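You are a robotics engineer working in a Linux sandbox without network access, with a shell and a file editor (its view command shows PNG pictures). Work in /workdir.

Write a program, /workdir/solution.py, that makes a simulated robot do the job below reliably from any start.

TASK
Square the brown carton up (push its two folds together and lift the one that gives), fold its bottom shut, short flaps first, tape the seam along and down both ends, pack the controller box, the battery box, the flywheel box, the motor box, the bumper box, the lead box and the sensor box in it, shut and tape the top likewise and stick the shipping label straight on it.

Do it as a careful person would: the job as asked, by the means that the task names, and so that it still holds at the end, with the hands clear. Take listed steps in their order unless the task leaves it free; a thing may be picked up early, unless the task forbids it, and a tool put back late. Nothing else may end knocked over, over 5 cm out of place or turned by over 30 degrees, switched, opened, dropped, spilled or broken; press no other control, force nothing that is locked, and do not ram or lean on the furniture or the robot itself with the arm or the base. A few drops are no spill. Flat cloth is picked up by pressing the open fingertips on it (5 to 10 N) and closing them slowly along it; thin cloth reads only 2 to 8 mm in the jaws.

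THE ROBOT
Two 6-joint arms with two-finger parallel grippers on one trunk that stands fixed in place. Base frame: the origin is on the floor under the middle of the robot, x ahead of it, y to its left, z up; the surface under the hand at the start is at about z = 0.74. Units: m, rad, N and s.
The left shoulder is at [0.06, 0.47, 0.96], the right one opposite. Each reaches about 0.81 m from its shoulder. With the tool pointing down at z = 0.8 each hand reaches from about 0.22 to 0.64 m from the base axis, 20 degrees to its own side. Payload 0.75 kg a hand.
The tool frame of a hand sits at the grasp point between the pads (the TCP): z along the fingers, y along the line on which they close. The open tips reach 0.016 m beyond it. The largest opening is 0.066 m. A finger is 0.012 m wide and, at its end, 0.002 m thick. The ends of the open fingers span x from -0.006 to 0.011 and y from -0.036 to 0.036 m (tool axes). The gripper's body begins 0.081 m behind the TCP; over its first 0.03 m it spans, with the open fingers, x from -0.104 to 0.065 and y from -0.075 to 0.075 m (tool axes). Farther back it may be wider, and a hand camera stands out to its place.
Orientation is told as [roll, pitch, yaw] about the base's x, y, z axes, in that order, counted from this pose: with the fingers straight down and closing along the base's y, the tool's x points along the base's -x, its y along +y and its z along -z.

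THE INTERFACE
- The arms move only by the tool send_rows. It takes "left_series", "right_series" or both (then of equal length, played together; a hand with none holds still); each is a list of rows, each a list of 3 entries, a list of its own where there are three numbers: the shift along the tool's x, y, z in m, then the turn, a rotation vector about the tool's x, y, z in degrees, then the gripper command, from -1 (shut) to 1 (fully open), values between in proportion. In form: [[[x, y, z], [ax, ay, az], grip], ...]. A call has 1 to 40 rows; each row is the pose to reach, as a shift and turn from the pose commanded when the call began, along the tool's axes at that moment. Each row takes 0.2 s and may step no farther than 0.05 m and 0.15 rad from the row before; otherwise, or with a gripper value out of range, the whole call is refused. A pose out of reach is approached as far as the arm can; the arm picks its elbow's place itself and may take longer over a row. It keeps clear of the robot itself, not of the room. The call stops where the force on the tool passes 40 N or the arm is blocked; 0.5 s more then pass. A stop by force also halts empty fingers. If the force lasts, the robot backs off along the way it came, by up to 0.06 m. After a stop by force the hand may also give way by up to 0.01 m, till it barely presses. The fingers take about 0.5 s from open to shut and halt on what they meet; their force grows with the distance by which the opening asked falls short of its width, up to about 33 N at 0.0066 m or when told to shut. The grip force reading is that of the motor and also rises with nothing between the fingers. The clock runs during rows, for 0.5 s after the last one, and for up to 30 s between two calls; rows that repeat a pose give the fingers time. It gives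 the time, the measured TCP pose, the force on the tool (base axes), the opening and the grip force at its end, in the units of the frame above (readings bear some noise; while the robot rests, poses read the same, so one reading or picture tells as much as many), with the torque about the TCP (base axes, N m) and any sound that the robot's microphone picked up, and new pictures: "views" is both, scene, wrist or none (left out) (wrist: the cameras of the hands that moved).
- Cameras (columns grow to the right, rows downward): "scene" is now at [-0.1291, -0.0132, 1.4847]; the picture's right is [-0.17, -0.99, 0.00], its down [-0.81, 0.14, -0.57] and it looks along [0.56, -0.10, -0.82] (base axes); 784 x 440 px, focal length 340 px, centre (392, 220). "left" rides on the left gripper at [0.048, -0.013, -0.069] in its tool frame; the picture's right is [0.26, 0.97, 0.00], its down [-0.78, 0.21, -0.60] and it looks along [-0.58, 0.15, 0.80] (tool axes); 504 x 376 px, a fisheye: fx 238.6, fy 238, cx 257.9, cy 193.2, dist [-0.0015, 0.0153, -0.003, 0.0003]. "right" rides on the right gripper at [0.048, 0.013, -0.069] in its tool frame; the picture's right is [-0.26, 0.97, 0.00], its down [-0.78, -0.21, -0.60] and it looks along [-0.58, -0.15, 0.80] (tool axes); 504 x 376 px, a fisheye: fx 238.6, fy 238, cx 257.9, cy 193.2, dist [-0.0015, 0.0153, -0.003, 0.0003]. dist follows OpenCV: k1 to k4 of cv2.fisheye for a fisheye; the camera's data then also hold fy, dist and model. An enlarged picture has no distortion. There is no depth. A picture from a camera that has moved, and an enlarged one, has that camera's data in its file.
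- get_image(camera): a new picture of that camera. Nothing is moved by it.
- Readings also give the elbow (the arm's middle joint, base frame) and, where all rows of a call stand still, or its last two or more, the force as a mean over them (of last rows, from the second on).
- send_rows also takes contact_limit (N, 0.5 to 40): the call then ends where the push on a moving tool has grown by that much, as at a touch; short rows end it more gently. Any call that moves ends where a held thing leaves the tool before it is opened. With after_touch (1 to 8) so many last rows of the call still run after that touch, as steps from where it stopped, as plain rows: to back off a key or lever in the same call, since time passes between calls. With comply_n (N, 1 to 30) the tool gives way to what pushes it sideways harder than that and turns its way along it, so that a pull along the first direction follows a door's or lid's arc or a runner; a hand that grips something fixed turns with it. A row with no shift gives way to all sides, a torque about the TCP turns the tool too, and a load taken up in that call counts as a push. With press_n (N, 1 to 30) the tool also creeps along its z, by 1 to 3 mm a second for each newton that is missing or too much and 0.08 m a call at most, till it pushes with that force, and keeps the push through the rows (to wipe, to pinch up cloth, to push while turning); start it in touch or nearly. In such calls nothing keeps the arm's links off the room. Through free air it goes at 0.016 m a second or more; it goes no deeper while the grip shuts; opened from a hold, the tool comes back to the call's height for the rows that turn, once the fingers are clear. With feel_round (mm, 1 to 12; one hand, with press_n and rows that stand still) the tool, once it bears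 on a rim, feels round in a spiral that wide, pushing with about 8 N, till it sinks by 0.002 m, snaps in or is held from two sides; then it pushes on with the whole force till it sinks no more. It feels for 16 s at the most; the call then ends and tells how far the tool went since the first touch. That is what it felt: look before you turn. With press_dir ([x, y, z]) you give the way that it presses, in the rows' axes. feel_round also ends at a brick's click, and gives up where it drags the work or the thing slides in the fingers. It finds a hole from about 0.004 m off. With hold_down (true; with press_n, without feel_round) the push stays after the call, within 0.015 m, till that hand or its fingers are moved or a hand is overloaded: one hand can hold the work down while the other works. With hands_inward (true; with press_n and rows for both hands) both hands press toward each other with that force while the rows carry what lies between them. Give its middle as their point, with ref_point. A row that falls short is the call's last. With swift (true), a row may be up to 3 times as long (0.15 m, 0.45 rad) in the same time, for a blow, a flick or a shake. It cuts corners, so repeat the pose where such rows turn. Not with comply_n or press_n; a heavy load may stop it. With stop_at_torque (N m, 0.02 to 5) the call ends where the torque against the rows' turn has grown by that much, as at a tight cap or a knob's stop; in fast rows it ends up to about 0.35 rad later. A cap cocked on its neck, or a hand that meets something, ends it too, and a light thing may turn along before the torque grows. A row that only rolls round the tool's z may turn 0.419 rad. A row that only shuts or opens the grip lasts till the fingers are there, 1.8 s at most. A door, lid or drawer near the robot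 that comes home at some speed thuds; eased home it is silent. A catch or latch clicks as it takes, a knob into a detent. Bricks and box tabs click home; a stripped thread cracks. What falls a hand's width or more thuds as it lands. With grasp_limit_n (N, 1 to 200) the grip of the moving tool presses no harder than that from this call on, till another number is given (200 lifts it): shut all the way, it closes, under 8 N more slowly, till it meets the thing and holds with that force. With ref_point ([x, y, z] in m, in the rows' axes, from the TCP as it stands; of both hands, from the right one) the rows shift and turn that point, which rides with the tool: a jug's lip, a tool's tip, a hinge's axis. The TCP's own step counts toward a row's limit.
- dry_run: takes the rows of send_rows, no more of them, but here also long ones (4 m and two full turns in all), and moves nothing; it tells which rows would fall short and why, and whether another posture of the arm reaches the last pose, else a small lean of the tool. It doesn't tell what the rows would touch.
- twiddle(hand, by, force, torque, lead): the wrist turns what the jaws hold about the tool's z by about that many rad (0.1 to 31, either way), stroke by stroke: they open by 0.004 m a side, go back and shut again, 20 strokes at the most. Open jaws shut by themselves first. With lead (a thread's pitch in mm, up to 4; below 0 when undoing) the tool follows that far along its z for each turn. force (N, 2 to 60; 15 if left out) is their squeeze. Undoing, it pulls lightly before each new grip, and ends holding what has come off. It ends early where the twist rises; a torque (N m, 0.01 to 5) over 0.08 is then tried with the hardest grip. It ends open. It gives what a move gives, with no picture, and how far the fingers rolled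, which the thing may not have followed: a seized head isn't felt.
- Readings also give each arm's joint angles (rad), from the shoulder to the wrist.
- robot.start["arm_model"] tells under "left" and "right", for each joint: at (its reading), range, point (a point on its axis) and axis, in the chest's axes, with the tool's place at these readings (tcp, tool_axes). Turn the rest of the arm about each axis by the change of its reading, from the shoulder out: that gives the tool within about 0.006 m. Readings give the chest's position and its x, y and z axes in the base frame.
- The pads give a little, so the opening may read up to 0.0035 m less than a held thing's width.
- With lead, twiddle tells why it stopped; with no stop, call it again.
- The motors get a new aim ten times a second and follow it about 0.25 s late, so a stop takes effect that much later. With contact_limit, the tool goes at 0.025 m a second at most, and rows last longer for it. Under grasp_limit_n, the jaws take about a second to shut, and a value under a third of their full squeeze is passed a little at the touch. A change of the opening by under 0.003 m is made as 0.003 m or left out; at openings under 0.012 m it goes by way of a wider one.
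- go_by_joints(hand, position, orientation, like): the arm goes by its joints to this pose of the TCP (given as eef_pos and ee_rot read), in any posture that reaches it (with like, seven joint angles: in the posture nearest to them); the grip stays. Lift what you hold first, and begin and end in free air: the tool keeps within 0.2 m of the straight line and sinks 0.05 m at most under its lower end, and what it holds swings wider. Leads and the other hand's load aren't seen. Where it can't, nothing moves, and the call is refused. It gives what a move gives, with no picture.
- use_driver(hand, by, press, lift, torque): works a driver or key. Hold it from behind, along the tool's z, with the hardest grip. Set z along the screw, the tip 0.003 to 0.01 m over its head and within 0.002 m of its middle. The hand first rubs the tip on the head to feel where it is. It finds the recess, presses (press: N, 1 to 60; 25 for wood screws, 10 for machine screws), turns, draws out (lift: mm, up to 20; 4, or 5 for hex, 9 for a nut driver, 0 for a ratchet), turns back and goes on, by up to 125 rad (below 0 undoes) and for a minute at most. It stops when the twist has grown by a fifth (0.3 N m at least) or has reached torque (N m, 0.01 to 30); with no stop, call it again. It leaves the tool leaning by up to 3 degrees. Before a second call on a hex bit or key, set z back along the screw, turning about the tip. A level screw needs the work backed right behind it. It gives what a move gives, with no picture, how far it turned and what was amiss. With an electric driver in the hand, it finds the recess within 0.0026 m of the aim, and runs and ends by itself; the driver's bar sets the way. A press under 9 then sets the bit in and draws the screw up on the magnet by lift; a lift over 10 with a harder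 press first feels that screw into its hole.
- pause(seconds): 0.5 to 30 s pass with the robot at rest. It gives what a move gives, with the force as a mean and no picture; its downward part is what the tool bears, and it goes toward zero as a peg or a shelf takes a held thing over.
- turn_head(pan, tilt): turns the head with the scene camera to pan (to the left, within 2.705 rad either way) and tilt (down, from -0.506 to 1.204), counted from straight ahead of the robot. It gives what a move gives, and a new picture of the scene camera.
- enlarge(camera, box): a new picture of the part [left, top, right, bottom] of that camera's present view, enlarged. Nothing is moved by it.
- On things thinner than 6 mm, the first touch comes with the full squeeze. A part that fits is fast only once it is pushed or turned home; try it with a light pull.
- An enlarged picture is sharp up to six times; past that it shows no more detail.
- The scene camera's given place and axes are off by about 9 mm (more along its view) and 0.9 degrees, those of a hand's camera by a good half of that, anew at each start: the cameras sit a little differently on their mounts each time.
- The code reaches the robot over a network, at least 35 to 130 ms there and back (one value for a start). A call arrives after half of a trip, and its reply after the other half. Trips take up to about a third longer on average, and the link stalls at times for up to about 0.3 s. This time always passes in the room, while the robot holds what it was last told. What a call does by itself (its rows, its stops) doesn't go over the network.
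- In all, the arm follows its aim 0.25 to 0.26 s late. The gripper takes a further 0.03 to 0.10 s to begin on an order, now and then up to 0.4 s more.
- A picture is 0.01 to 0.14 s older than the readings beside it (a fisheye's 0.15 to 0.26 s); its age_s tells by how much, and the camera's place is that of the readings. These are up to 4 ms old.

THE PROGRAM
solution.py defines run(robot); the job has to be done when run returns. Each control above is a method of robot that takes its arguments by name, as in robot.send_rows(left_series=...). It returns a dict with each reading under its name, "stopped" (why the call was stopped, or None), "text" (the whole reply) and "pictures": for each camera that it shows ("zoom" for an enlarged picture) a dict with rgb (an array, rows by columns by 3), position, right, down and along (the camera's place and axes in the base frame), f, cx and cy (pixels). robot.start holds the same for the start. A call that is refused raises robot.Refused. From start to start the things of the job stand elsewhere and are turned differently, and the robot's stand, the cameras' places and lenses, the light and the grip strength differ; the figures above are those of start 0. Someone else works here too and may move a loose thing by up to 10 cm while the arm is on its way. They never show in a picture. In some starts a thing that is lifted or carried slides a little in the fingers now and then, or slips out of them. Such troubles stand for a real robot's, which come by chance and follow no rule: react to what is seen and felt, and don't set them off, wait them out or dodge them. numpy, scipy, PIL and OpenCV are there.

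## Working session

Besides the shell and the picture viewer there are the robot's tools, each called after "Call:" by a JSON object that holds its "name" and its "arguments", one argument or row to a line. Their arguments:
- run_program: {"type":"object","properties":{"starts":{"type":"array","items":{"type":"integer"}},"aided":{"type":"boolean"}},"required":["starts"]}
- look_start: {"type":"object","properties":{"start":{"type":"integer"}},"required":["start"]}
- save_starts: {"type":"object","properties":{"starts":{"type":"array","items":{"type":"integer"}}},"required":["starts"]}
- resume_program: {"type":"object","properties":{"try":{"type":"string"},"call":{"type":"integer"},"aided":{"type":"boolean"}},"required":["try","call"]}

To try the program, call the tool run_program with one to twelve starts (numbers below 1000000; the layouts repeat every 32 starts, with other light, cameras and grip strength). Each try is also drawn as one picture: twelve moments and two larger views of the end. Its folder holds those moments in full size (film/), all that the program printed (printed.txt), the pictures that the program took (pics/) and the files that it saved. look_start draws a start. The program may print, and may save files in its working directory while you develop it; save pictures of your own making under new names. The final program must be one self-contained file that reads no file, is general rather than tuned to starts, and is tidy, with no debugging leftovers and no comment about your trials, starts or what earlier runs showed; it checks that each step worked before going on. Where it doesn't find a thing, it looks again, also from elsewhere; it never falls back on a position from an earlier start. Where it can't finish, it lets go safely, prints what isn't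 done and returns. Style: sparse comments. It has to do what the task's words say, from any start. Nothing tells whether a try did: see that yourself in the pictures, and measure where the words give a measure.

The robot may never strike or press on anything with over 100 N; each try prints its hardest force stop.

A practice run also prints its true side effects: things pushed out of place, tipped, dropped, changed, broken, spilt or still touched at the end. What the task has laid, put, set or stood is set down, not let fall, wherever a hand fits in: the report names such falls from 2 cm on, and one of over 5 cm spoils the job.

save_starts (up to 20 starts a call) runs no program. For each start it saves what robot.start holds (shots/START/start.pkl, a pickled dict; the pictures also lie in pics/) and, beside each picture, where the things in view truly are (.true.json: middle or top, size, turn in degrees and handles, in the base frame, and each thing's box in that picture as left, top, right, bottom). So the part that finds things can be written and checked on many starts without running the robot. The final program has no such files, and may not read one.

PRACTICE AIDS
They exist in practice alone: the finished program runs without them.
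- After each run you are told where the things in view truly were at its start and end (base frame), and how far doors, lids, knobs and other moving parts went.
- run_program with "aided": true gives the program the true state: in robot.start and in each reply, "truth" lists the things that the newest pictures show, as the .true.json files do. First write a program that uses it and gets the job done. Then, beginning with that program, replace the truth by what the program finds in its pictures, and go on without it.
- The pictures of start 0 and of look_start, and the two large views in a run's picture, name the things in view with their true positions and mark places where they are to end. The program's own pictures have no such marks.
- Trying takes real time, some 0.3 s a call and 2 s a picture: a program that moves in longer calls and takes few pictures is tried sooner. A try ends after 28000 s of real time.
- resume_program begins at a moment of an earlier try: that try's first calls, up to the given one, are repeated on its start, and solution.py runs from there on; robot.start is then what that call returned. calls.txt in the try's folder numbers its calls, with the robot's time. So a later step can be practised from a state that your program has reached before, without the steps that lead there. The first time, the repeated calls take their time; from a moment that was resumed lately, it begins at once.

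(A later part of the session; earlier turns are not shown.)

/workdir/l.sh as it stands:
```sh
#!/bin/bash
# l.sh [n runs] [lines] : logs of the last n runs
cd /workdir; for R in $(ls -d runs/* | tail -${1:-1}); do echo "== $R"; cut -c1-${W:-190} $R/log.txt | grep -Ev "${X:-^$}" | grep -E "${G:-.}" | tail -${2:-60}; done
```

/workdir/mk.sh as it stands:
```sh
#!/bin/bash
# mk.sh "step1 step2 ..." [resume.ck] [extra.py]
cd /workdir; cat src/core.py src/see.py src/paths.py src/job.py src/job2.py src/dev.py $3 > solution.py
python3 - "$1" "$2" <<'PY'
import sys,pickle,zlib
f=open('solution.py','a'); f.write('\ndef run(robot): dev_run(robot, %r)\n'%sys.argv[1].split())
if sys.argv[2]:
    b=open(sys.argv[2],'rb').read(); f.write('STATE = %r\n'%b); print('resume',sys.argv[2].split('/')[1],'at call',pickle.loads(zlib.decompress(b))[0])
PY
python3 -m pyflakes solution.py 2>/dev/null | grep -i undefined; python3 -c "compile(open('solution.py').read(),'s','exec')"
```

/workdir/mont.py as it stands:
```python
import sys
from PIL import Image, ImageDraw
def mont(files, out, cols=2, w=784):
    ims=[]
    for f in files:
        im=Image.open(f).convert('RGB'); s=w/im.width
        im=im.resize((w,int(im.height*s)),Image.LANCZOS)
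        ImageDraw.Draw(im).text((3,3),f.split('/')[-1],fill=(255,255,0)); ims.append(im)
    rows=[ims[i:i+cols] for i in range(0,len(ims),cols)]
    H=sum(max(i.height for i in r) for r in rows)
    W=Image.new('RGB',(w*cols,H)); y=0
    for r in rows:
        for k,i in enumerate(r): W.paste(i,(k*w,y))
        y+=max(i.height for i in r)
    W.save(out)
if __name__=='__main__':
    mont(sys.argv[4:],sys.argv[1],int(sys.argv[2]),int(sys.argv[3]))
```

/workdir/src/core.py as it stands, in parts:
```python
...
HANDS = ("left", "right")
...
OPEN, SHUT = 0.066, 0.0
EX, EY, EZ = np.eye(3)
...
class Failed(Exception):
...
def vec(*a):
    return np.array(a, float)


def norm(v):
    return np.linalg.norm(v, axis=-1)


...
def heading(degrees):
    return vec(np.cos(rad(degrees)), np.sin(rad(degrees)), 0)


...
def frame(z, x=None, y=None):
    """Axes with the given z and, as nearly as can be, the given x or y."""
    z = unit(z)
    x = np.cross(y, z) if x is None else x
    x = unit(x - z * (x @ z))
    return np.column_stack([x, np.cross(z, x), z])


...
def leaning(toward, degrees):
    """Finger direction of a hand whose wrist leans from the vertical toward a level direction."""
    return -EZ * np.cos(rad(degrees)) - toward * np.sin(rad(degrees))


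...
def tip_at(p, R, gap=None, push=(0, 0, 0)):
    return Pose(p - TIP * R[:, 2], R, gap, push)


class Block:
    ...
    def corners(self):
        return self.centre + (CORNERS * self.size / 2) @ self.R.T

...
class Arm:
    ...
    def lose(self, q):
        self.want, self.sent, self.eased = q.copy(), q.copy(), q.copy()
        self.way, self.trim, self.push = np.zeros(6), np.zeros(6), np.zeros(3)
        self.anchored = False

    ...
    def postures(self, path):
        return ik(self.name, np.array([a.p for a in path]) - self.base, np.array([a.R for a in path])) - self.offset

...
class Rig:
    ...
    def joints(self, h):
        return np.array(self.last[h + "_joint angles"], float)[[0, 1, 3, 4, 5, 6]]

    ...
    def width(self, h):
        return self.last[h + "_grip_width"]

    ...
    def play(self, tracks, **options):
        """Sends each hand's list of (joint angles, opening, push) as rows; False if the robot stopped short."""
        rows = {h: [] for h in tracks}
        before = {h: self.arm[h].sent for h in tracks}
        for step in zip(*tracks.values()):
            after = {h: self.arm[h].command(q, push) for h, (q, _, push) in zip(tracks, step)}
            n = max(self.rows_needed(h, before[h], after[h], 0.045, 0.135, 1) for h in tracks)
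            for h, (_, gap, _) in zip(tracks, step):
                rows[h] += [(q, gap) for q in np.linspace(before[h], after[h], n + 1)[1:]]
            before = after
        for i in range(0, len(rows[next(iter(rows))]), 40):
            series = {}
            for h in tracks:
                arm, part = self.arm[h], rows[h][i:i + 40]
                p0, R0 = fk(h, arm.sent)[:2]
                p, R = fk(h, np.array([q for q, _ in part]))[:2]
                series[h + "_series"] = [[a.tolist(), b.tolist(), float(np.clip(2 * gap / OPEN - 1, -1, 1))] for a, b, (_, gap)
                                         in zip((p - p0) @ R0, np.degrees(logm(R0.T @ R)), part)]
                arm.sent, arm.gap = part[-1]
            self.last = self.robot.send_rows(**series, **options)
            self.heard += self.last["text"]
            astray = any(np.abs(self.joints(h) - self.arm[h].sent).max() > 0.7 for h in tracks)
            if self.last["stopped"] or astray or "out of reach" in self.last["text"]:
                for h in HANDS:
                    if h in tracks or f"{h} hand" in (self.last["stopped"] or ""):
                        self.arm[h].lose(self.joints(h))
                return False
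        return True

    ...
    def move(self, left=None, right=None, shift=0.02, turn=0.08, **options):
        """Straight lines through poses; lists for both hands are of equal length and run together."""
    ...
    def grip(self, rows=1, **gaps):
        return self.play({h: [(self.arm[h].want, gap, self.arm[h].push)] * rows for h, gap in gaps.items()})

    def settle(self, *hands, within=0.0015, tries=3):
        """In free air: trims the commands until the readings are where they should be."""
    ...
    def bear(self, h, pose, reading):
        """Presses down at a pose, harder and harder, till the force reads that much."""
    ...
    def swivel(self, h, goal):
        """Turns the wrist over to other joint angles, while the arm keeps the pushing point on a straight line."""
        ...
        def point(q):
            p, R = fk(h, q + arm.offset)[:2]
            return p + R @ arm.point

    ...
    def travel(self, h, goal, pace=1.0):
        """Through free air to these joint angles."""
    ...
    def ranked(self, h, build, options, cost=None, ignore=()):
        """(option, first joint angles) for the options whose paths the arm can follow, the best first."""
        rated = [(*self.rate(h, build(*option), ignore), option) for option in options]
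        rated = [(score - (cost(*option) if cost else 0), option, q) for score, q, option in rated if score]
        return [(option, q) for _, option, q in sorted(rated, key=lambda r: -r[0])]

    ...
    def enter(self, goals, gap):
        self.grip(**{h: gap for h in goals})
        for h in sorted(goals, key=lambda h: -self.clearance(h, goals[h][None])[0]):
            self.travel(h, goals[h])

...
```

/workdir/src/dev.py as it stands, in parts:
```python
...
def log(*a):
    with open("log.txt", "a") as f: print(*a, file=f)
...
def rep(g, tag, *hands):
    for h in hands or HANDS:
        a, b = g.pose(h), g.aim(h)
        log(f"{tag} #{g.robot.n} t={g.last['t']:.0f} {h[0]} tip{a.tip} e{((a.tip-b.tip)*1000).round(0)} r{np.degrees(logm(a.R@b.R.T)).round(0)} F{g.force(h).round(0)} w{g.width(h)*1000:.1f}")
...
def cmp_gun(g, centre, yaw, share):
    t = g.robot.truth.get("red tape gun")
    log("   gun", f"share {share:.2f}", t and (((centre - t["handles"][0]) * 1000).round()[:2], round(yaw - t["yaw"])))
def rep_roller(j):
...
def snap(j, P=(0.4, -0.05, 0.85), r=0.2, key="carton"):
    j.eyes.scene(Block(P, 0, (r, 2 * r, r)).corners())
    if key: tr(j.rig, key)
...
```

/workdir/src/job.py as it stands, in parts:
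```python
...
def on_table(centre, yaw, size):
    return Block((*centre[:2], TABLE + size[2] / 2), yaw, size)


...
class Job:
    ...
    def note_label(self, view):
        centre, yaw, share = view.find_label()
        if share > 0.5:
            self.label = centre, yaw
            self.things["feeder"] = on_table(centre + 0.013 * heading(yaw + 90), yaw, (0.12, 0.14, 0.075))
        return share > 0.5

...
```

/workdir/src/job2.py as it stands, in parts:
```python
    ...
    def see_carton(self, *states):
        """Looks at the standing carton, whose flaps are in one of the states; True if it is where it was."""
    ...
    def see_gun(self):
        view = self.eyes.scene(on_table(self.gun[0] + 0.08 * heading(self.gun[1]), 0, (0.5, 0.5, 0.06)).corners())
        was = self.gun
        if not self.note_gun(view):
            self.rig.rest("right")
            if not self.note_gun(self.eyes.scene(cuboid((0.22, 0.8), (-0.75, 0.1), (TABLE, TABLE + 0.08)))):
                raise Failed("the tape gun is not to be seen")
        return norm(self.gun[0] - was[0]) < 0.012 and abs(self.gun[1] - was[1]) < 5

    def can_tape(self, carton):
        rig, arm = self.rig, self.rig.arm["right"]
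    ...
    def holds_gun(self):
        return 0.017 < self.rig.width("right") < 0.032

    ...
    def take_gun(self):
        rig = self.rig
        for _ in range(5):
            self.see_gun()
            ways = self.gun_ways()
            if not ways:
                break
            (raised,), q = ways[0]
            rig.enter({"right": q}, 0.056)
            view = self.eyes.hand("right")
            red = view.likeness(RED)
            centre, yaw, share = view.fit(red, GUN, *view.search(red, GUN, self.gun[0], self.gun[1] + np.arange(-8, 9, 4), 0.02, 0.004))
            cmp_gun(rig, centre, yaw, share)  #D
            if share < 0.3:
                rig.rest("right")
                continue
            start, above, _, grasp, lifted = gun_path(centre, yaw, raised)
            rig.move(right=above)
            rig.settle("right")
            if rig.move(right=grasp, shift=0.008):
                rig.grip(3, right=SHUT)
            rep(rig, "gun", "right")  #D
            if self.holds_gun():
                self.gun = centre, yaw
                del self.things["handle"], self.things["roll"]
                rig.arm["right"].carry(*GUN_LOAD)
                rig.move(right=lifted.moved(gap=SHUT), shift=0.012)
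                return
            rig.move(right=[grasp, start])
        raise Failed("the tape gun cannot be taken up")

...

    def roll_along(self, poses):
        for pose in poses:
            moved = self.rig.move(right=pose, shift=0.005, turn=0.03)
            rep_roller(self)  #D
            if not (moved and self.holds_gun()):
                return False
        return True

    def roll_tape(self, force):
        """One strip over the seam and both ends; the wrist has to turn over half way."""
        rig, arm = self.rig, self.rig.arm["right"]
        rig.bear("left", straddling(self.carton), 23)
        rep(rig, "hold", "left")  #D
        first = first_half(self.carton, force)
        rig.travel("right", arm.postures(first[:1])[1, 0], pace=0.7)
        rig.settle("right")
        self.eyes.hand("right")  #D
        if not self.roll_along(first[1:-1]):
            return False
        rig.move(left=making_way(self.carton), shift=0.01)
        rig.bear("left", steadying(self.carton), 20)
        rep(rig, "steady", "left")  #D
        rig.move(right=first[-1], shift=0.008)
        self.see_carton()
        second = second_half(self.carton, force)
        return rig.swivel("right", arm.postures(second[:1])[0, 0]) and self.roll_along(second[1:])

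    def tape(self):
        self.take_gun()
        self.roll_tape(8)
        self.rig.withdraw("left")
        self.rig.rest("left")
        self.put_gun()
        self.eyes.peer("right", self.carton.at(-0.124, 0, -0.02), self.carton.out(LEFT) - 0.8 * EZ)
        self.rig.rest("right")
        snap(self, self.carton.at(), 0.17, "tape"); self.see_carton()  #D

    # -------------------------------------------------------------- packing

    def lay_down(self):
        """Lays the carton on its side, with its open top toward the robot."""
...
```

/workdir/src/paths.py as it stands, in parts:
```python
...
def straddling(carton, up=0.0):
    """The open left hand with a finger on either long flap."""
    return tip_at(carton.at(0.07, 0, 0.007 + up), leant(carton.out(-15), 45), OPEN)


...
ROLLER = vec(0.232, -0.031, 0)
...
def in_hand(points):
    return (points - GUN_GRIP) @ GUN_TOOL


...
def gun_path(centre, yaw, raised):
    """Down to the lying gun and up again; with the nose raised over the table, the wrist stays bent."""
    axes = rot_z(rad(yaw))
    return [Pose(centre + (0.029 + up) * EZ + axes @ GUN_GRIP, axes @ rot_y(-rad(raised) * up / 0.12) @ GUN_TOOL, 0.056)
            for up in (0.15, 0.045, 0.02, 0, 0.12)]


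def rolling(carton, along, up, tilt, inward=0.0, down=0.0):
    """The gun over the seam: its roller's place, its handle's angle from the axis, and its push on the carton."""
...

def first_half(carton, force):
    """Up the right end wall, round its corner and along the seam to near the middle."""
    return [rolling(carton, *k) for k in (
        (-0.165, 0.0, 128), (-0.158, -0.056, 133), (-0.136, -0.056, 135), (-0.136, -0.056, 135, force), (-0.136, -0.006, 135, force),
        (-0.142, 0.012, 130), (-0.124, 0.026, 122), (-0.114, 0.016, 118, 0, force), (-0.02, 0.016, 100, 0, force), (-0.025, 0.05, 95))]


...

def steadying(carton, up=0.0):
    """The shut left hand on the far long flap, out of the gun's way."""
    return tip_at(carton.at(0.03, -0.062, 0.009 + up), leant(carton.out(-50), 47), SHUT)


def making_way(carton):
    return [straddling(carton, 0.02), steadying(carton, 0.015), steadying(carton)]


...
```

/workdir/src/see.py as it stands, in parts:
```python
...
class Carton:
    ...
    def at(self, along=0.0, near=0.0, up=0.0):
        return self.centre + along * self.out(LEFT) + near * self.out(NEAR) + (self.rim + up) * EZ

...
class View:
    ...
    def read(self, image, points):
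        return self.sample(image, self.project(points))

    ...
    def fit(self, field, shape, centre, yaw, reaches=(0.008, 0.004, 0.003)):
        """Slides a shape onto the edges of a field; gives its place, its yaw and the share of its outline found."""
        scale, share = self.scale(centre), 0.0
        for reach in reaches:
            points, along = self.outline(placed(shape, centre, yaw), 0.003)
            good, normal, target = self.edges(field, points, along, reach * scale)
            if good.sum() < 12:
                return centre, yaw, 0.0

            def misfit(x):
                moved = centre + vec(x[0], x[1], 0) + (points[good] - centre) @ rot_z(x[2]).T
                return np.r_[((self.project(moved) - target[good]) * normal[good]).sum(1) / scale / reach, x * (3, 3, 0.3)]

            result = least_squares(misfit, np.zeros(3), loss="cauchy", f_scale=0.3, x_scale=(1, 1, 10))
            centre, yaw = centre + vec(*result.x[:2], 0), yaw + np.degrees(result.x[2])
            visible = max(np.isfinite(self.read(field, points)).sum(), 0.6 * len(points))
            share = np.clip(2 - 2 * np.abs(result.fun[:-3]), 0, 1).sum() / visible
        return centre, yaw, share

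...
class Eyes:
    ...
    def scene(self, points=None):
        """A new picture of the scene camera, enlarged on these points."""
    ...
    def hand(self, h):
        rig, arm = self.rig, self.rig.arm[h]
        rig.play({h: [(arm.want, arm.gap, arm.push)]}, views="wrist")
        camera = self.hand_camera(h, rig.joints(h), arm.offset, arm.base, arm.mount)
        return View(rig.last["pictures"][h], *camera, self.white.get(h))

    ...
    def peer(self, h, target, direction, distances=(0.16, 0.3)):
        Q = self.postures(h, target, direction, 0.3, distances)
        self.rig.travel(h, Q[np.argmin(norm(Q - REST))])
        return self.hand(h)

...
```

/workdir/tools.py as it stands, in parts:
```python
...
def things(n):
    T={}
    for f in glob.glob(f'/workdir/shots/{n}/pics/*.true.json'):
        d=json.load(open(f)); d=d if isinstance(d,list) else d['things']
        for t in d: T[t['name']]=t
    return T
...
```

View /workdir/pics/m.png

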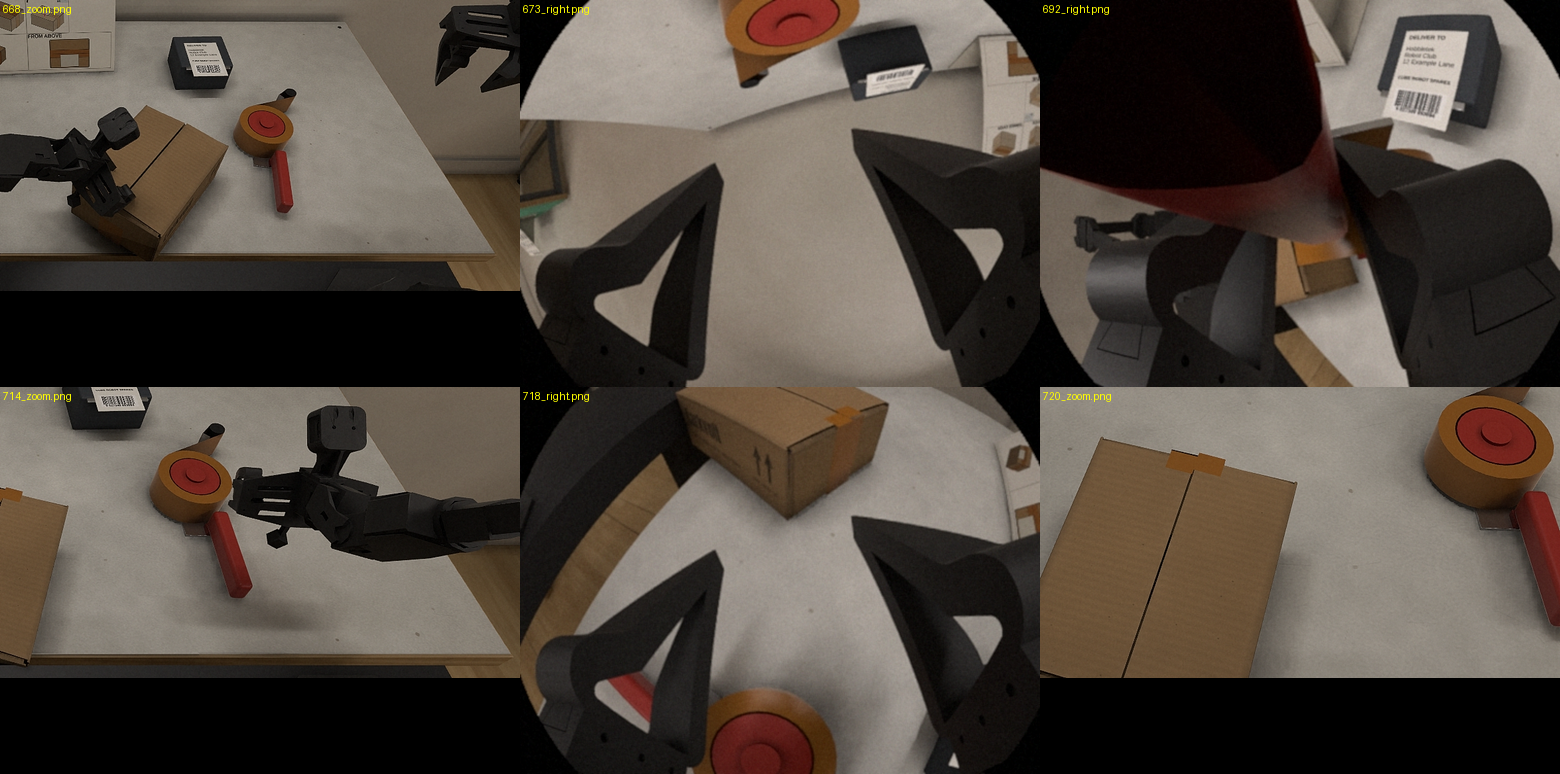

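```bash
cd /workdir && python3 - <<'E'
s=open('src/core.py').read()
s=s.replace('''                for h in HANDS:
                    if h in tracks or f"{h} hand" in (self.last["stopped"] or ""):
                        self.arm[h].lose(self.joints(h))
''','''                for h in HANDS if self.last["stopped"] else tracks:
                    self.arm[h].lose(self.joints(h))
''')
open('src/core.py','w').write(s)
s=open('src/see.py').read()
s=s.replace('''            centre, yaw = centre + vec(*result.x[:2], 0), yaw + np.degrees(result.x[2])
''','''            if norm(result.x[:2]) > 0.005 + 2 * reach:
                return centre, yaw, 0.0
            centre, yaw = centre + vec(*result.x[:2], 0), yaw + np.degrees(result.x[2])
''')
open('src/see.py','w').write(s)
s=open('src/paths.py').read()
a=s.index("def first_half("); b=s.index("def steadying(")
s=s[:a]+'''def first_half(carton, force, more=0.0):
    """Up the right end wall, round its corner and along the seam to near the middle."""
    return [rolling(carton, *k) for k in (
        (-0.165, 0.0, 128), (-0.158, -0.048, 133), (-0.138, -0.048, 135), (-0.138, -0.048, 135, force), (-0.138, -0.004, 135, force),
        (-0.142, 0.014, 130), (-0.128, 0.028, 122), (more - 0.108, 0.028, 116), (more - 0.108, 0.016, 116, 0, force),
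        (-0.02, 0.016, 100, 0, force), (-0.025, 0.05, 95))]


def second_half(carton, force, more=0.0):
    """On along the seam, down the left end wall, and away till the blade has cut the tape."""
    return [rolling(carton, *k) for k in (
        (-0.025, 0.05, 60), (-0.04, 0.016, 60), (-0.04, 0.016, 60, 0, force), (0.116, 0.016, 45, 0, force), (0.138, 0.022, 36),
        (0.156 + more, 0.008, 30), (0.152 + more, -0.014, 27), (0.136 + more, -0.012, 26, force), (0.136 + more, -0.058, 26, force),
        (0.16 + more, -0.052, 32), (0.18, 0.0, 45), (0.15, 0.1, 60))]


'''+s[b:]
s=s.replace("for up in (0.15, 0.045, 0.02, 0, 0.12)]","for up in (0.12, 0.045, 0.02, 0, 0.12)]")
open('src/paths.py','w').write(s)
s=open('src/job2.py').read()
a=s.index('''            view = self.eyes.hand("right")
            red ='''); b=s.index("            rig.move(right=above)\n            rig.settle(\"right\")\n            if rig.move(right=grasp, shift=0.008):")
s=s[:a]+'''            centre, yaw = self.gun
            if not self.see_gun():
                continue
            start, above, _, grasp, lifted = gun_path(centre, yaw, raised)
'''+s[b:]
s=s.replace('''                self.gun = centre, yaw
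                del self.things["handle"]''','''                self.gun, self.gun_width = (centre, yaw), rig.width("right")
                del self.things["handle"]''')
s=s.replace('''                raise Failed("the tape gun is not to be seen")
        return norm(self.gun[0] - was[0]) < 0.012 and abs(self.gun[1] - was[1]) < 5''','''                raise Failed("the tape gun is not to be seen")
            return False
        cmp_gun(self.rig, *self.gun, 1)  #D
        return norm(self.gun[0] - was[0]) < 0.008 and abs(self.gun[1] - was[1]) < 5''')
a=s.index("    def roll_along(self, poses):"); b=s.index("    def tape(self):")
s=s[:a]+'''    def roll_along(self, poses):
        rig = self.rig
        for pose in poses:
            moved = rig.move(right=pose, shift=0.005, turn=0.03)
            rep_roller(self)  #D
            if not (moved and self.holds_gun()):
                return False
        return True

    def roller_height(self):
        pose = self.rig.pose("right")
        return (pose.p + pose.R @ in_hand(ROLLER) - self.carton.at())[2]

    def roll_on(self, force):
        """Lays the tape from the right wall to the middle of the seam."""
        rig = self.rig
        path = first_half(self.carton, force)
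        rig.travel("right", rig.arm["right"].postures(path[:1])[1, 0], pace=0.7)
        rig.settle("right")
        if not self.roll_along(path[1:7]):
            return False
        twisted = np.clip(12 * (rig.width("right") - self.gun_width), 0, 0.015)
        for more in (0, 0.012, 0.024):
            path = first_half(self.carton, force, twisted + more)
            rig.move(right=path[7], shift=0.005)
            rig.settle("right", within=0.003, tries=2)
            if not self.roll_along(path[8:9]):
                return False
            if self.roller_height() > 0:
                return self.roll_along(path[9:10])
            rig.move(right=path[5:7], shift=0.005)
        return False

    def roll_off(self, force):
        """Turns the wrist over and lays the rest of the tape."""
        rig, path = self.rig, second_half(self.carton, force)
        if not (rig.swivel("right", rig.arm["right"].postures(path[:1])[0, 0]) and self.roll_along(path[1:5])):
            return False
        for more in (0, 0.012, 0.024):
            path = second_half(self.carton, force, more)
            if not self.roll_along(path[5:7]):
                return False
            if self.roller_height() < 0:
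                return self.roll_along(path[7:])
        return False

    def roll_tape(self, force):
        """One strip over the seam and both ends, while the left hand holds the carton."""
        rig = self.rig
        rig.bear("left", straddling(self.carton), 23)
        rep(rig, "hold", "left")  #D
        if not self.roll_on(force):
            return False
        rig.move(left=making_way(self.carton), shift=0.01)
        rig.bear("left", steadying(self.carton), 20)
        rep(rig, "steady", "left")  #D
        rig.move(right=first_half(self.carton, force)[-1], shift=0.008)
        self.see_carton()
        return self.roll_off(force)

'''+s[b:]
open('src/job2.py','w').write(s)
E
./mk.sh "close_top tape" runs/080_start0/close_top.ck
```

```text
resume 080_start0 at call 591
```

Call:
{"name": "resume_program", "arguments": {
  "try": "080_start0",
  "call": 591,
  "aided": true
}}

```text
start 0: the program ran to its end; ended at 1418 s after 76 calls; force stops 0; side effects: none; picture: runs/082_start0/film.png
truly, at the start (base frame, m): controller box middle [0.504, 0.351, 0.752], turned -90.0 degrees; brown carton inside top [0.357, -0.026, 0.828], turned -94.0 degrees; battery box middle [0.346, 0.275, 0.756], turned 169.0 degrees; flywheel box middle [0.573, -0.086, 0.75], turned 89.0 degrees; motor box middle [0.469, 0.225, 0.759], turned -131.0 degrees; bumper box middle [0.613, 0.326, 0.754], turned -10.0 degrees; lead box middle [0.589, -0.2, 0.753], turned 131.0 degrees; sensor box middle [0.63, 0.07, 0.751], turned 156.0 degrees; shipping label middle [0.682, -0.331, 0.815], turned -88.0 degrees; brown carton front bottom flap middle [0.308, -0.022, 0.742], turned to 0.0 degrees (shut 90.0, open 0.0); brown carton back bottom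 flap middle [0.295, -0.191, 0.752], turned to 0.0 degrees (shut 90.0, open 0.0); brown carton left bottom flap middle [0.315, 0.013, 0.749], turned to 0.0 degrees (shut 90.0, open 0.0); brown carton back wall middle [0.388, -0.199, 0.752], turned to 178.0 degrees (shut 90.0, open 0.0); brown carton left wall middle [0.404, 0.006, 0.749], turned to 2.0 degrees (shut 90.0, open 0.0); brown carton left top flap middle [0.494, -0.001, 0.749], turned to 0.0 degrees (shut 90.0, open 0.0); brown carton front top flap middle [0.495, -0.037, 0.742], turned to 0.0 degrees (shut 90.0, open 0.0)
truly, at the end (base frame, m): brown carton middle [0.406, -0.115, 0.792], turned -46.0 degrees; brown carton inside top [0.343, -0.175, 0.748], turned -46.0 degrees; shipping label middle [0.682, -0.331, 0.815], turned -88.0 degrees; red tape gun middle [0.465, -0.428, 0.769], turned -10.0 degrees; brown carton right top flap middle [0.399, -0.235, 0.839], turned to 90.0 degrees (shut 90.0, open 0.0); brown carton right wall middle [0.429, -0.265, 0.792], turned to 88.0 degrees (shut 90.0, open 0.0); brown carton back top flap middle [0.316, -0.209, 0.843], turned to 90.1 degrees (shut 90.0, open 0.0); brown carton back wall middle [0.284, -0.239, 0.792], turned to 92.0 degrees (shut 90.0, open 0.0)
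truly, parts that move: brown carton front bottom flap turns from 90 (shut) to 0 (open) degrees: 0 at the start, 0 to 0 on the way, 0 at the end; brown carton back bottom flap turns from 90 (shut) to 0 (open) degrees: 0 at the start, 0 to 0 on the way, 0 at the end; brown carton left bottom flap turns from 90 (shut) to 0 (open) degrees: 0 at the start, 0 to 0 on the way, 0 at the end; brown carton back wall turns from 90 (shut) to 0 (open) degrees: 178 at the start, 92 to 178 on the way, 92 at the end; brown carton left wall turns from 90 (shut) to 0 (open) degrees: 2 at the start, 2 to 88 on the way, 88 at the end; brown carton left top flap turns from 90 (shut) to 0 (open) degrees: 0 at the start, 0 to 90 on the way, 90 at the end; brown carton front top flap turns from 90 (shut) to 0 (open) degrees: 0 at the start, 0 to 90.3 on the way, 90.3 at the end; brown carton back top flap turns from 90 (shut) to 0 (open) degrees: 90.3 at the start, 84 to 90.3 on the way, 90.1 at the end
```

```bash
cd /workdir && W=150 X="  flap" ./l.sh 1 45; R=$(ls -d runs/*|tail -1); python3 mont.py pics/m.png 2 700 $(ls $R/pics/*.png | tail -3 | head -2)
```

```text
== runs/082_start0
   gun share 1.00 (array([10.,  3.]), 1)
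   gun share 1.00 (array([10.,  3.]), 2)
gun #601 t=1269 r tip[ 0.424 -0.434  0.753] e[ 2. -1.  1.] r[ 0. -0. -0.] F[-3. -2.  3.] w21.8
hold #607 t=1276 l tip[ 0.302 -0.116  0.853] e[2. 2. 1.] r[ 0. -0.  0.] F[ 3. -3. 24.] w65.4
  #613 aim[-158.    0.  -48.] read[-154.   -1.  -47.] true[-156.    0.  -42.] psi134 F[ 2.  0. -2.] w21.7  []
  #614 aim[-138.   -0.  -48.] read[-139.   -2.  -50.] true[-143.    0.  -46.] psi135 F[-6. -1. -6.] w21.7  []
  #615 aim[-127.   -0.  -48.] read[-123.   -2.  -51.] true[-142.    1.  -66.] psi128 F[-10.  -3.  -5.] w23.7 rip ['heard: rip, snap, rip']
  #616 aim[-127.   -0.   -4.] read[-121.    0.  -10.] true[-142.    1.  -27.] psi127 F[-4. -1. -8.] w23.8 rip ['heard: rip, snap, rip']
  #617 aim[-142.   -0.   14.] read[-138.   -1.   11.] true[-142.    0.   12.] psi130 F[-0. -1. -6.] w21.8  []
  #618 aim[-128.   -0.   28.] read[-122.   -0.   25.] true[-125.    1.   26.] psi123 F[-4. -3. -4.] w21.8  []
  #622 aim[-108.   -0.    5.] read[-104.   -3.    8.] true[-101.    2.   14.] psi118 F[-1.  0.  3.] w21.7  ['heard: rip']
  #623 aim[-20.   0.   5.] read[-16.  -1.   8.] true[-8.  6. 14.] psi104 F[-3. -2.  5.] w21.8 ripriprip ['heard: rip, rip, rip, rip']
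steady #628 t=1321 l tip[ 0.373 -0.104  0.853] e[-1.  1. -1.] r[-0.  0.  0.] F[ 2. -3. 20.] w0.0
   carton [ 0.347 -0.173] 134 (90, 90, 90, 90) share 0.78 err [4. 2.] 0 tilt None bb90 bt90 bw92 fb90 ft90 lb90 lt90 lw88 rb90 rt90 rw88
swivel [30. 30. 30. 30. 31. 31. 31. 32.]
  #632 aim[-40.  -0.  16.] read[-34.   1.  17.] true[-26.   6.  19.] psi63 F[ 0.  0. -3.] w21.7  []
  #633 aim[-40.   0.   5.] read[-40.  -4.  11.] true[-37.   5.  15.] psi60 F[ 1. -1. 10.] w21.7  ['heard: rip']
  #635 aim[116.  -0.   5.] read[116.   4.   3.] true[112.   8.  14.] psi42 F[-4.  2.  2.] w22.4 ripripripriprip ['heard: rip, rip, rip, rip, rip, ript
  #636 aim[138.  -0.  22.] read[144.   2.  20.] true[150.   7.  22.] psi39 F[-3.  2. -3.] w21.7  []
  #637 aim[156.  -0.   8.] read[161.   3.   6.] true[170.   7.   6.] psi33 F[-4.  2. -4.] w21.7  []
  #638 aim[152.   0. -14.] read[159.   3. -18.] true[165.   8. -17.] psi30 F[-4.  2. -3.] w21.7  []
  #639 aim[125.  -0. -12.] read[124.   4. -16.] true[136.   7. -23.] psi30 F[ 8. -2. -5.] w22.1  ['heard: rip']
  #640 aim[125.  -0. -58.] read[122.   4. -58.] true[135.   7. -66.] psi31 F[ 4.  1. -1.] w22.4 rip ['heard: rip, snap, rip']
  #641 aim[160.  -0. -52.] read[166.   4. -58.] true[178.   6. -63.] psi37 F[-0. -1. -6.] w22.0  []
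  #642 aim[180.  -0.  -0.] read[182.   6.  -6.] true[194.   8.  -6.] psi49 F[ 3. -1. -6.] w22.0  []
   #643 send_rows: heard: snap
  #643 aim[150.   0. 100.] read[159.   3.  96.] true[171.   5.  98.] psi65 F[ 1. -0. -6.] w22.0  ['heard: snap']
   #646 go_by_joints REFUSED it found no way there; nothing moved
   jump [ 52.  -6. 114.   8.  16. -78.] [ 35.  -3. 133.  27.  -8. -49.]
   gun share 1.00 (array([10.,  5.]), 1)
   T red tape gun:[0.465, -0.428, 0.769] y-10.0 t0
   carton [ 0.348 -0.174] 134 (90, 90, 90, 90) share 0.86 err [5. 1.] 0 tilt None bb90 bt90 bw92 fb90 ft90 lb90 lt90 lw88 rb90 rt90 rw88
CK tape #666 t=1418
DONE
```

View /workdir/pics/m.png

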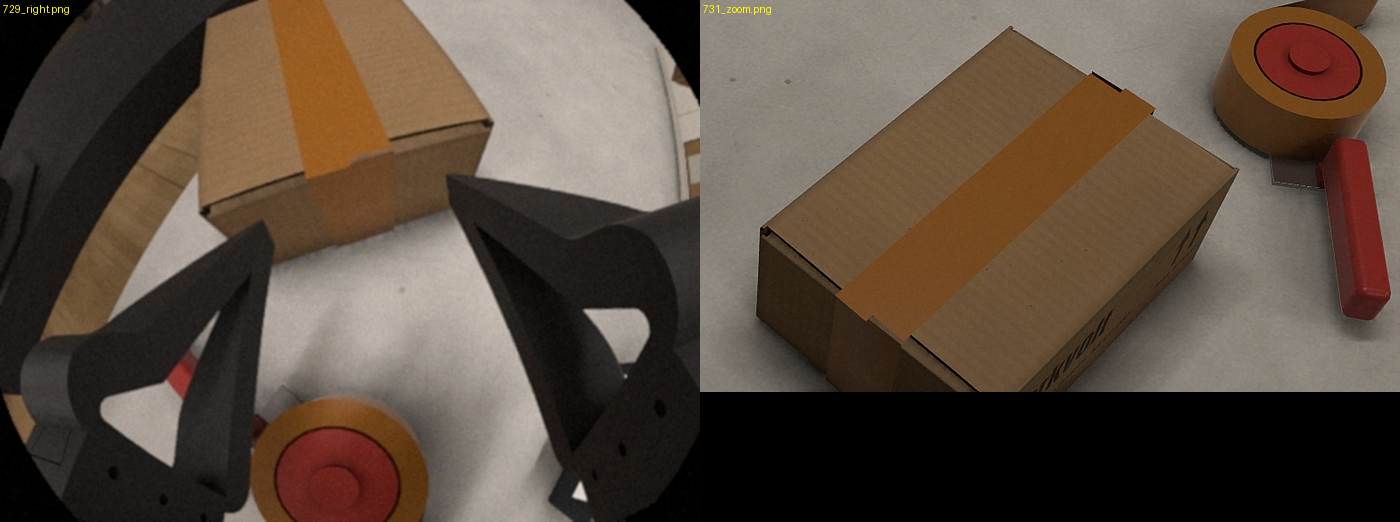

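```bash
cd /workdir && sed -i 's/(-0.158, -0.048, 133), (-0.138, -0.048, 135), (-0.138, -0.048, 135, force)/(-0.158, -0.04, 133), (-0.138, -0.04, 135), (-0.138, -0.04, 135, force)/; s/(0.136 + more, -0.058, 26, force)/(0.136 + more, -0.05, 26, force)/; s/(0.16 + more, -0.052, 32)/(0.16 + more, -0.045, 32)/' src/paths.py && cat > exp/p2.py <<'E'
def probe(self):
    self.rig.robot.turn_head(pan=0.0, tilt=0.6)
    self.rig.robot.enlarge(camera="scene", box=[260, 130, 460, 280])
    self.rig.robot.turn_head(pan=0.0, tilt=0.9)
    snap(self, self.label[0] + .07 * EZ, .06, "label")
    self.eyes.peer("right", self.label[0] + 0.075 * EZ, vec(1, 0.5, -0.25), (0.2, 0.26))
    log([t for k, t in self.rig.robot.truth.items() if "label" in k], self.label)
E
./mk.sh "tape probe" runs/082_start0/tape.ck exp/p2.py
```

```text
resume 082_start0 at call 666
```

Call:
{"name": "resume_program", "arguments": {
  "try": "082_start0",
  "call": 666,
  "aided": true
}}

```text
start 0: the program ran to its end; ended at 1425 s after 6 calls; force stops 0; side effects: none; picture: runs/083_start0/film.png
truly, at the start (base frame, m): controller box middle [0.504, 0.351, 0.752], turned -90.0 degrees; brown carton inside top [0.357, -0.026, 0.828], turned -94.0 degrees; battery box middle [0.346, 0.275, 0.756], turned 169.0 degrees; flywheel box middle [0.573, -0.086, 0.75], turned 89.0 degrees; motor box middle [0.469, 0.225, 0.759], turned -131.0 degrees; bumper box middle [0.613, 0.326, 0.754], turned -10.0 degrees; lead box middle [0.589, -0.2, 0.753], turned 131.0 degrees; sensor box middle [0.63, 0.07, 0.751], turned 156.0 degrees; shipping label middle [0.682, -0.331, 0.815], turned -88.0 degrees; brown carton front bottom flap middle [0.308, -0.022, 0.742], turned to 0.0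 degrees (shut 90.0, open 0.0); brown carton back bottom flap middle [0.295, -0.191, 0.752], turned to 0.0 degrees (shut 90.0, open 0.0); brown carton left bottom flap middle [0.315, 0.013, 0.749], turned to 0.0 degrees (shut 90.0, open 0.0); brown carton back wall middle [0.388, -0.199, 0.752], turned to 178.0 degrees (shut 90.0, open 0.0); brown carton left wall middle [0.404, 0.006, 0.749], turned to 2.0 degrees (shut 90.0, open 0.0); brown carton left top flap middle [0.494, -0.001, 0.749], turned to 0.0 degrees (shut 90.0, open 0.0); brown carton front top flap middle [0.495, -0.037, 0.742], turned to 0.0 degrees (shut 90.0, open 0.0)
truly, at the end (base frame, m): brown carton middle [0.406, -0.115, 0.792], turned -46.0 degrees; shipping label middle [0.682, -0.331, 0.815], turned -88.0 degrees; label feeder middle [0.707, -0.33, 0.777], turned -88.0 degrees; red tape gun middle [0.464, -0.429, 0.769], turned -10.0 degrees; brown carton right wall middle [0.429, -0.265, 0.792], turned to 88.0 degrees (shut 90.0, open 0.0); brown carton right top flap middle [0.399, -0.235, 0.839], turned to 90.0 degrees (shut 90.0, open 0.0); brown carton front top flap middle [0.375, -0.145, 0.843], turned to 90.3 degrees (shut 90.0, open 0.0); brown carton back top flap middle [0.316, -0.209, 0.843], turned to 90.1 degrees (shut 90.0, open 0.0); brown carton back wall middle [0.284, -0.239, 0.792], turned to 92.0 degrees (shut 90.0, open 0.0); brown carton left top flap middle [0.292, -0.119, 0.839], turned to 90.0 degrees (shut 90.0, open 0.0); brown carton left wall middle [0.261, -0.089, 0.792], turned to 88.0 degrees (shut 90.0, open 0.0)
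truly, parts that move: brown carton front bottom flap turns from 90 (shut) to 0 (open) degrees: 0 at the start, 0 to 0 on the way, 0 at the end; brown carton back bottom flap turns from 90 (shut) to 0 (open) degrees: 0 at the start, 0 to 0 on the way, 0 at the end; brown carton left bottom flap turns from 90 (shut) to 0 (open) degrees: 0 at the start, 0 to 0 on the way, 0 at the end; brown carton back wall turns from 90 (shut) to 0 (open) degrees: 178 at the start, 92 to 178 on the way, 92 at the end; brown carton left wall turns from 90 (shut) to 0 (open) degrees: 2 at the start, 2 to 88 on the way, 88 at the end; brown carton left top flap turns from 90 (shut) to 0 (open) degrees: 0 at the start, 0 to 90 on the way, 90 at the end; brown carton front top flap turns from 90 (shut) to 0 (open) degrees: 0 at the start, 0 to 90.3 on the way, 90.3 at the end; brown carton back top flap turns from 90 (shut) to 0 (open) degrees: 90.3 at the start, 84 to 90.3 on the way, 90.1 at the end
```

```bash
cd /workdir && W=900 ./l.sh 1 8; R=$(ls -d runs/*|tail -1); ls $R/pics/*.png | tail -5;  python3 mont.py pics/m.png 3 600 $(ls $R/pics/*zoom.png | tail -2) $(ls $R/pics/*right.png | tail -1)
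```

```text
== runs/083_start0
   T label feeder:[0.707, -0.33, 0.777] y-88.0 t0; shipping label:[0.682, -0.331, 0.815] y-88.0 t0
[{'name': 'shipping label', 'centre': [0.682, -0.331, 0.815], 'size': [0.076, 0.114, 0.0], 'yaw': -88.0, 'tilt': 0, 'foot_top_z': [0.814, 0.816]}, {'name': 'label feeder', 'centre': [0.707, -0.33, 0.777], 'size': [0.12, 0.118, 0.075], 'yaw': -88.0, 'tilt': 0, 'foot_top_z': [0.74, 0.815]}] (array([ 0.688, -0.33 ,  0.74 ]), np.float64(-88.66930865146821))
CK probe #672 t=1425
DONE
runs/083_start0/pics/733_scene.png
runs/083_start0/pics/734_zoom.png
runs/083_start0/pics/735_scene.png
runs/083_start0/pics/736_zoom.png
runs/083_start0/pics/738_right.png
```

View /workdir/pics/m.png

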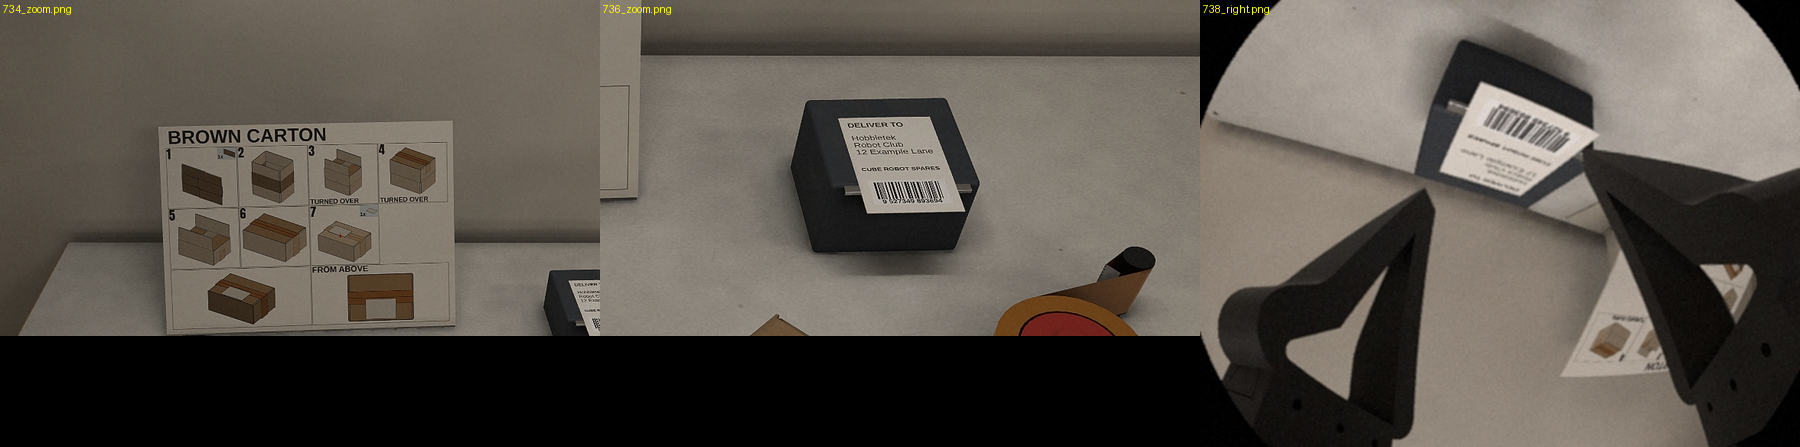

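```bash
cd /workdir && python3 - <<'E'
from PIL import Image
im=Image.open('runs/083_start0/film.png'); print(im.size); W,H=im.size
a=im.crop((0,int(H*.55),W,H)); z=Image.open('runs/083_start0/pics/734_zoom.png').crop((200,270,620,440)).resize((1050,425),Image.LANCZOS)
o=Image.new('RGB',(max(a.width,z.width),a.height+z.height)); o.paste(a,(0,0)); o.paste(z.point(lambda v:min(255,v*1.7)),(0,a.height)); o.save('pics/m.png')
E
ls runs/083_start0 runs/083_start0/film | head -30; cat runs/083_start0/printed.txt | head
```

```text
(1280, 1000)
runs/083_start0:
calls.txt
film
film.png
log.txt
pics
printed.txt
probe.ck
solution.py

runs/083_start0/film:
00_1257s.png
01_1257s.png
02_1329s.png
03_1329s.png
04_1399s.png
05_1399s.png
06_1419s.png
07_1419s.png
08_1420s.png
09_1420s.png
10_1425s.png
11_1425s.png
```

View /workdir/pics/m.png

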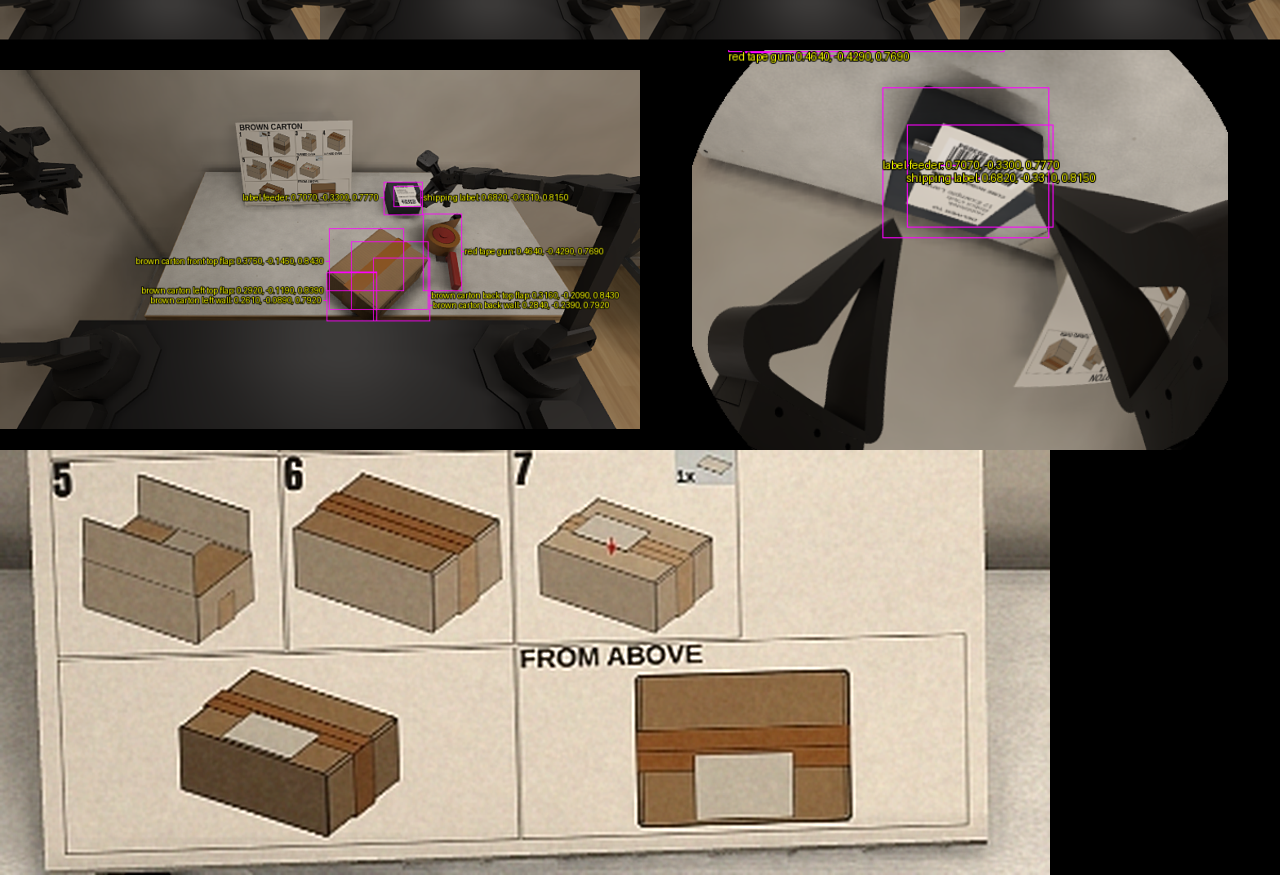

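```bash
cd /workdir && cat >> src/paths.py <<'E'


def pinching(point, ahead, pitch, roll, gap=SHUT):
    """The right hand with one finger over the other, its tips at a point."""
    return tip_at(point, frame(leaning(-ahead, 90 - pitch), y=roll * EZ), gap)


def peeling(centre, yaw, pitch, roll):
    """To the label's free end, and up with it so that it peels off its backing."""
    ahead = heading(yaw + 90)
    return [pinching(centre + (0.075 + up) * EZ + (on - 0.043) * ahead, ahead, pitch, roll, gap) for on, up, gap in (
        (-0.05, 0.04, 0.03), (-0.03, 0.004, 0.03), (0, 0, 0.03), (0.008, 0.035, SHUT), (0.018, 0.075, SHUT), (0, 0.13, SHUT))]
E
cat > exp/p3.py <<'E'
def lab(j, tag):
    t = j.rig.robot.truth.get("shipping label"); log(tag, t and {k: v for k, v in t.items() if k != "name"})
def probe(self):
    rig = self.rig
    self.note_label(self.eyes.scene(on_table(self.label[0], 0, (0.36, 0.36, 0.08)).corners()))
    found = rig.ranked("right", lambda *how: peeling(*self.label, *how), list(itertools.product((15, 22, 30, 38), (1, -1))), lambda p, r: 0.005 * p, ("feeder",))
    log([f[0] for f in found])
    how, q = found[0]; self.how = how
    path = peeling(*self.label, *how)
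    rig.enter({"right": q}, 0.03)
    rig.move(right=path[1], shift=0.01); rig.settle("right"); self.eyes.hand("right")
    rig.move(right=path[2], shift=0.005); rig.settle("right"); self.eyes.hand("right")
    rig.grip(3, right=SHUT); rep(rig, "pinch", "right"); self.eyes.hand("right"); lab(self, "pinch")
    for p in path[3:]:
        rig.move(right=p, shift=0.005); rep(rig, "peel", "right"); snap(self, self.label[0] + .12 * EZ, .1, None); lab(self, "peel")
    self.eyes.hand("right")
E
./mk.sh "tape probe" runs/082_start0/tape.ck exp/p3.py
```

```text
resume 082_start0 at call 666
```

Call:
{"name": "resume_program", "arguments": {
  "try": "082_start0",
  "call": 666,
  "aided": true
}}

```text
start 0: the program ran to its end; ended at 1447 s after 17 calls; force stops 0; side effects: sp label is still touched; picture: runs/084_start0/film.png
truly, at the start (base frame, m): controller box middle [0.504, 0.351, 0.752], turned -90.0 degrees; brown carton inside top [0.357, -0.026, 0.828], turned -94.0 degrees; battery box middle [0.346, 0.275, 0.756], turned 169.0 degrees; flywheel box middle [0.573, -0.086, 0.75], turned 89.0 degrees; motor box middle [0.469, 0.225, 0.759], turned -131.0 degrees; bumper box middle [0.613, 0.326, 0.754], turned -10.0 degrees; lead box middle [0.589, -0.2, 0.753], turned 131.0 degrees; sensor box middle [0.63, 0.07, 0.751], turned 156.0 degrees; shipping label middle [0.682, -0.331, 0.815], turned -88.0 degrees; brown carton front bottom flap middle [0.308, -0.022, 0.742], turned to 0.0 degrees (shut 90.0, open 0.0); brown carton back bottom flap middle [0.295, -0.191, 0.752], turned to 0.0 degrees (shut 90.0, open 0.0); brown carton left bottom flap middle [0.315, 0.013, 0.749], turned to 0.0 degrees (shut 90.0, open 0.0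); brown carton back wall middle [0.388, -0.199, 0.752], turned to 178.0 degrees (shut 90.0, open 0.0); brown carton left wall middle [0.404, 0.006, 0.749], turned to 2.0 degrees (shut 90.0, open 0.0); brown carton left top flap middle [0.494, -0.001, 0.749], turned to 0.0 degrees (shut 90.0, open 0.0); brown carton front top flap middle [0.495, -0.037, 0.742], turned to 0.0 degrees (shut 90.0, open 0.0)
truly, at the end (base frame, m): shipping label middle [0.671, -0.331, 0.916], turned -89.0 degrees; label feeder middle [0.708, -0.33, 0.777], turned -88.0 degrees; red tape gun middle [0.464, -0.429, 0.769], turned -10.0 degrees; brown carton front top flap middle [0.375, -0.145, 0.843], turned to 90.3 degrees (shut 90.0, open 0.0); brown carton back top flap middle [0.316, -0.209, 0.843], turned to 90.1 degrees (shut 90.0, open 0.0); brown carton back wall middle [0.284, -0.239, 0.792], turned to 92.0 degrees (shut 90.0, open 0.0); brown carton left top flap middle [0.292, -0.119, 0.839], turned to 90.0 degrees (shut 90.0, open 0.0)
truly, parts that move: brown carton front bottom flap turns from 90 (shut) to 0 (open) degrees: 0 at the start, 0 to 0 on the way, 0 at the end; brown carton back bottom flap turns from 90 (shut) to 0 (open) degrees: 0 at the start, 0 to 0 on the way, 0 at the end; brown carton left bottom flap turns from 90 (shut) to 0 (open) degrees: 0 at the start, 0 to 0 on the way, 0 at the end; brown carton back wall turns from 90 (shut) to 0 (open) degrees: 178 at the start, 92 to 178 on the way, 92 at the end; brown carton left wall turns from 90 (shut) to 0 (open) degrees: 2 at the start, 2 to 88 on the way, 88 at the end; brown carton left top flap turns from 90 (shut) to 0 (open) degrees: 0 at the start, 0 to 90 on the way, 90 at the end; brown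 carton front top flap turns from 90 (shut) to 0 (open) degrees: 0 at the start, 0 to 90.3 on the way, 90.3 at the end; brown carton right top flap turns from 90 (shut) to 0 (open) degrees: 90 at the start, 90 to 90 on the way, 90 at the end
```

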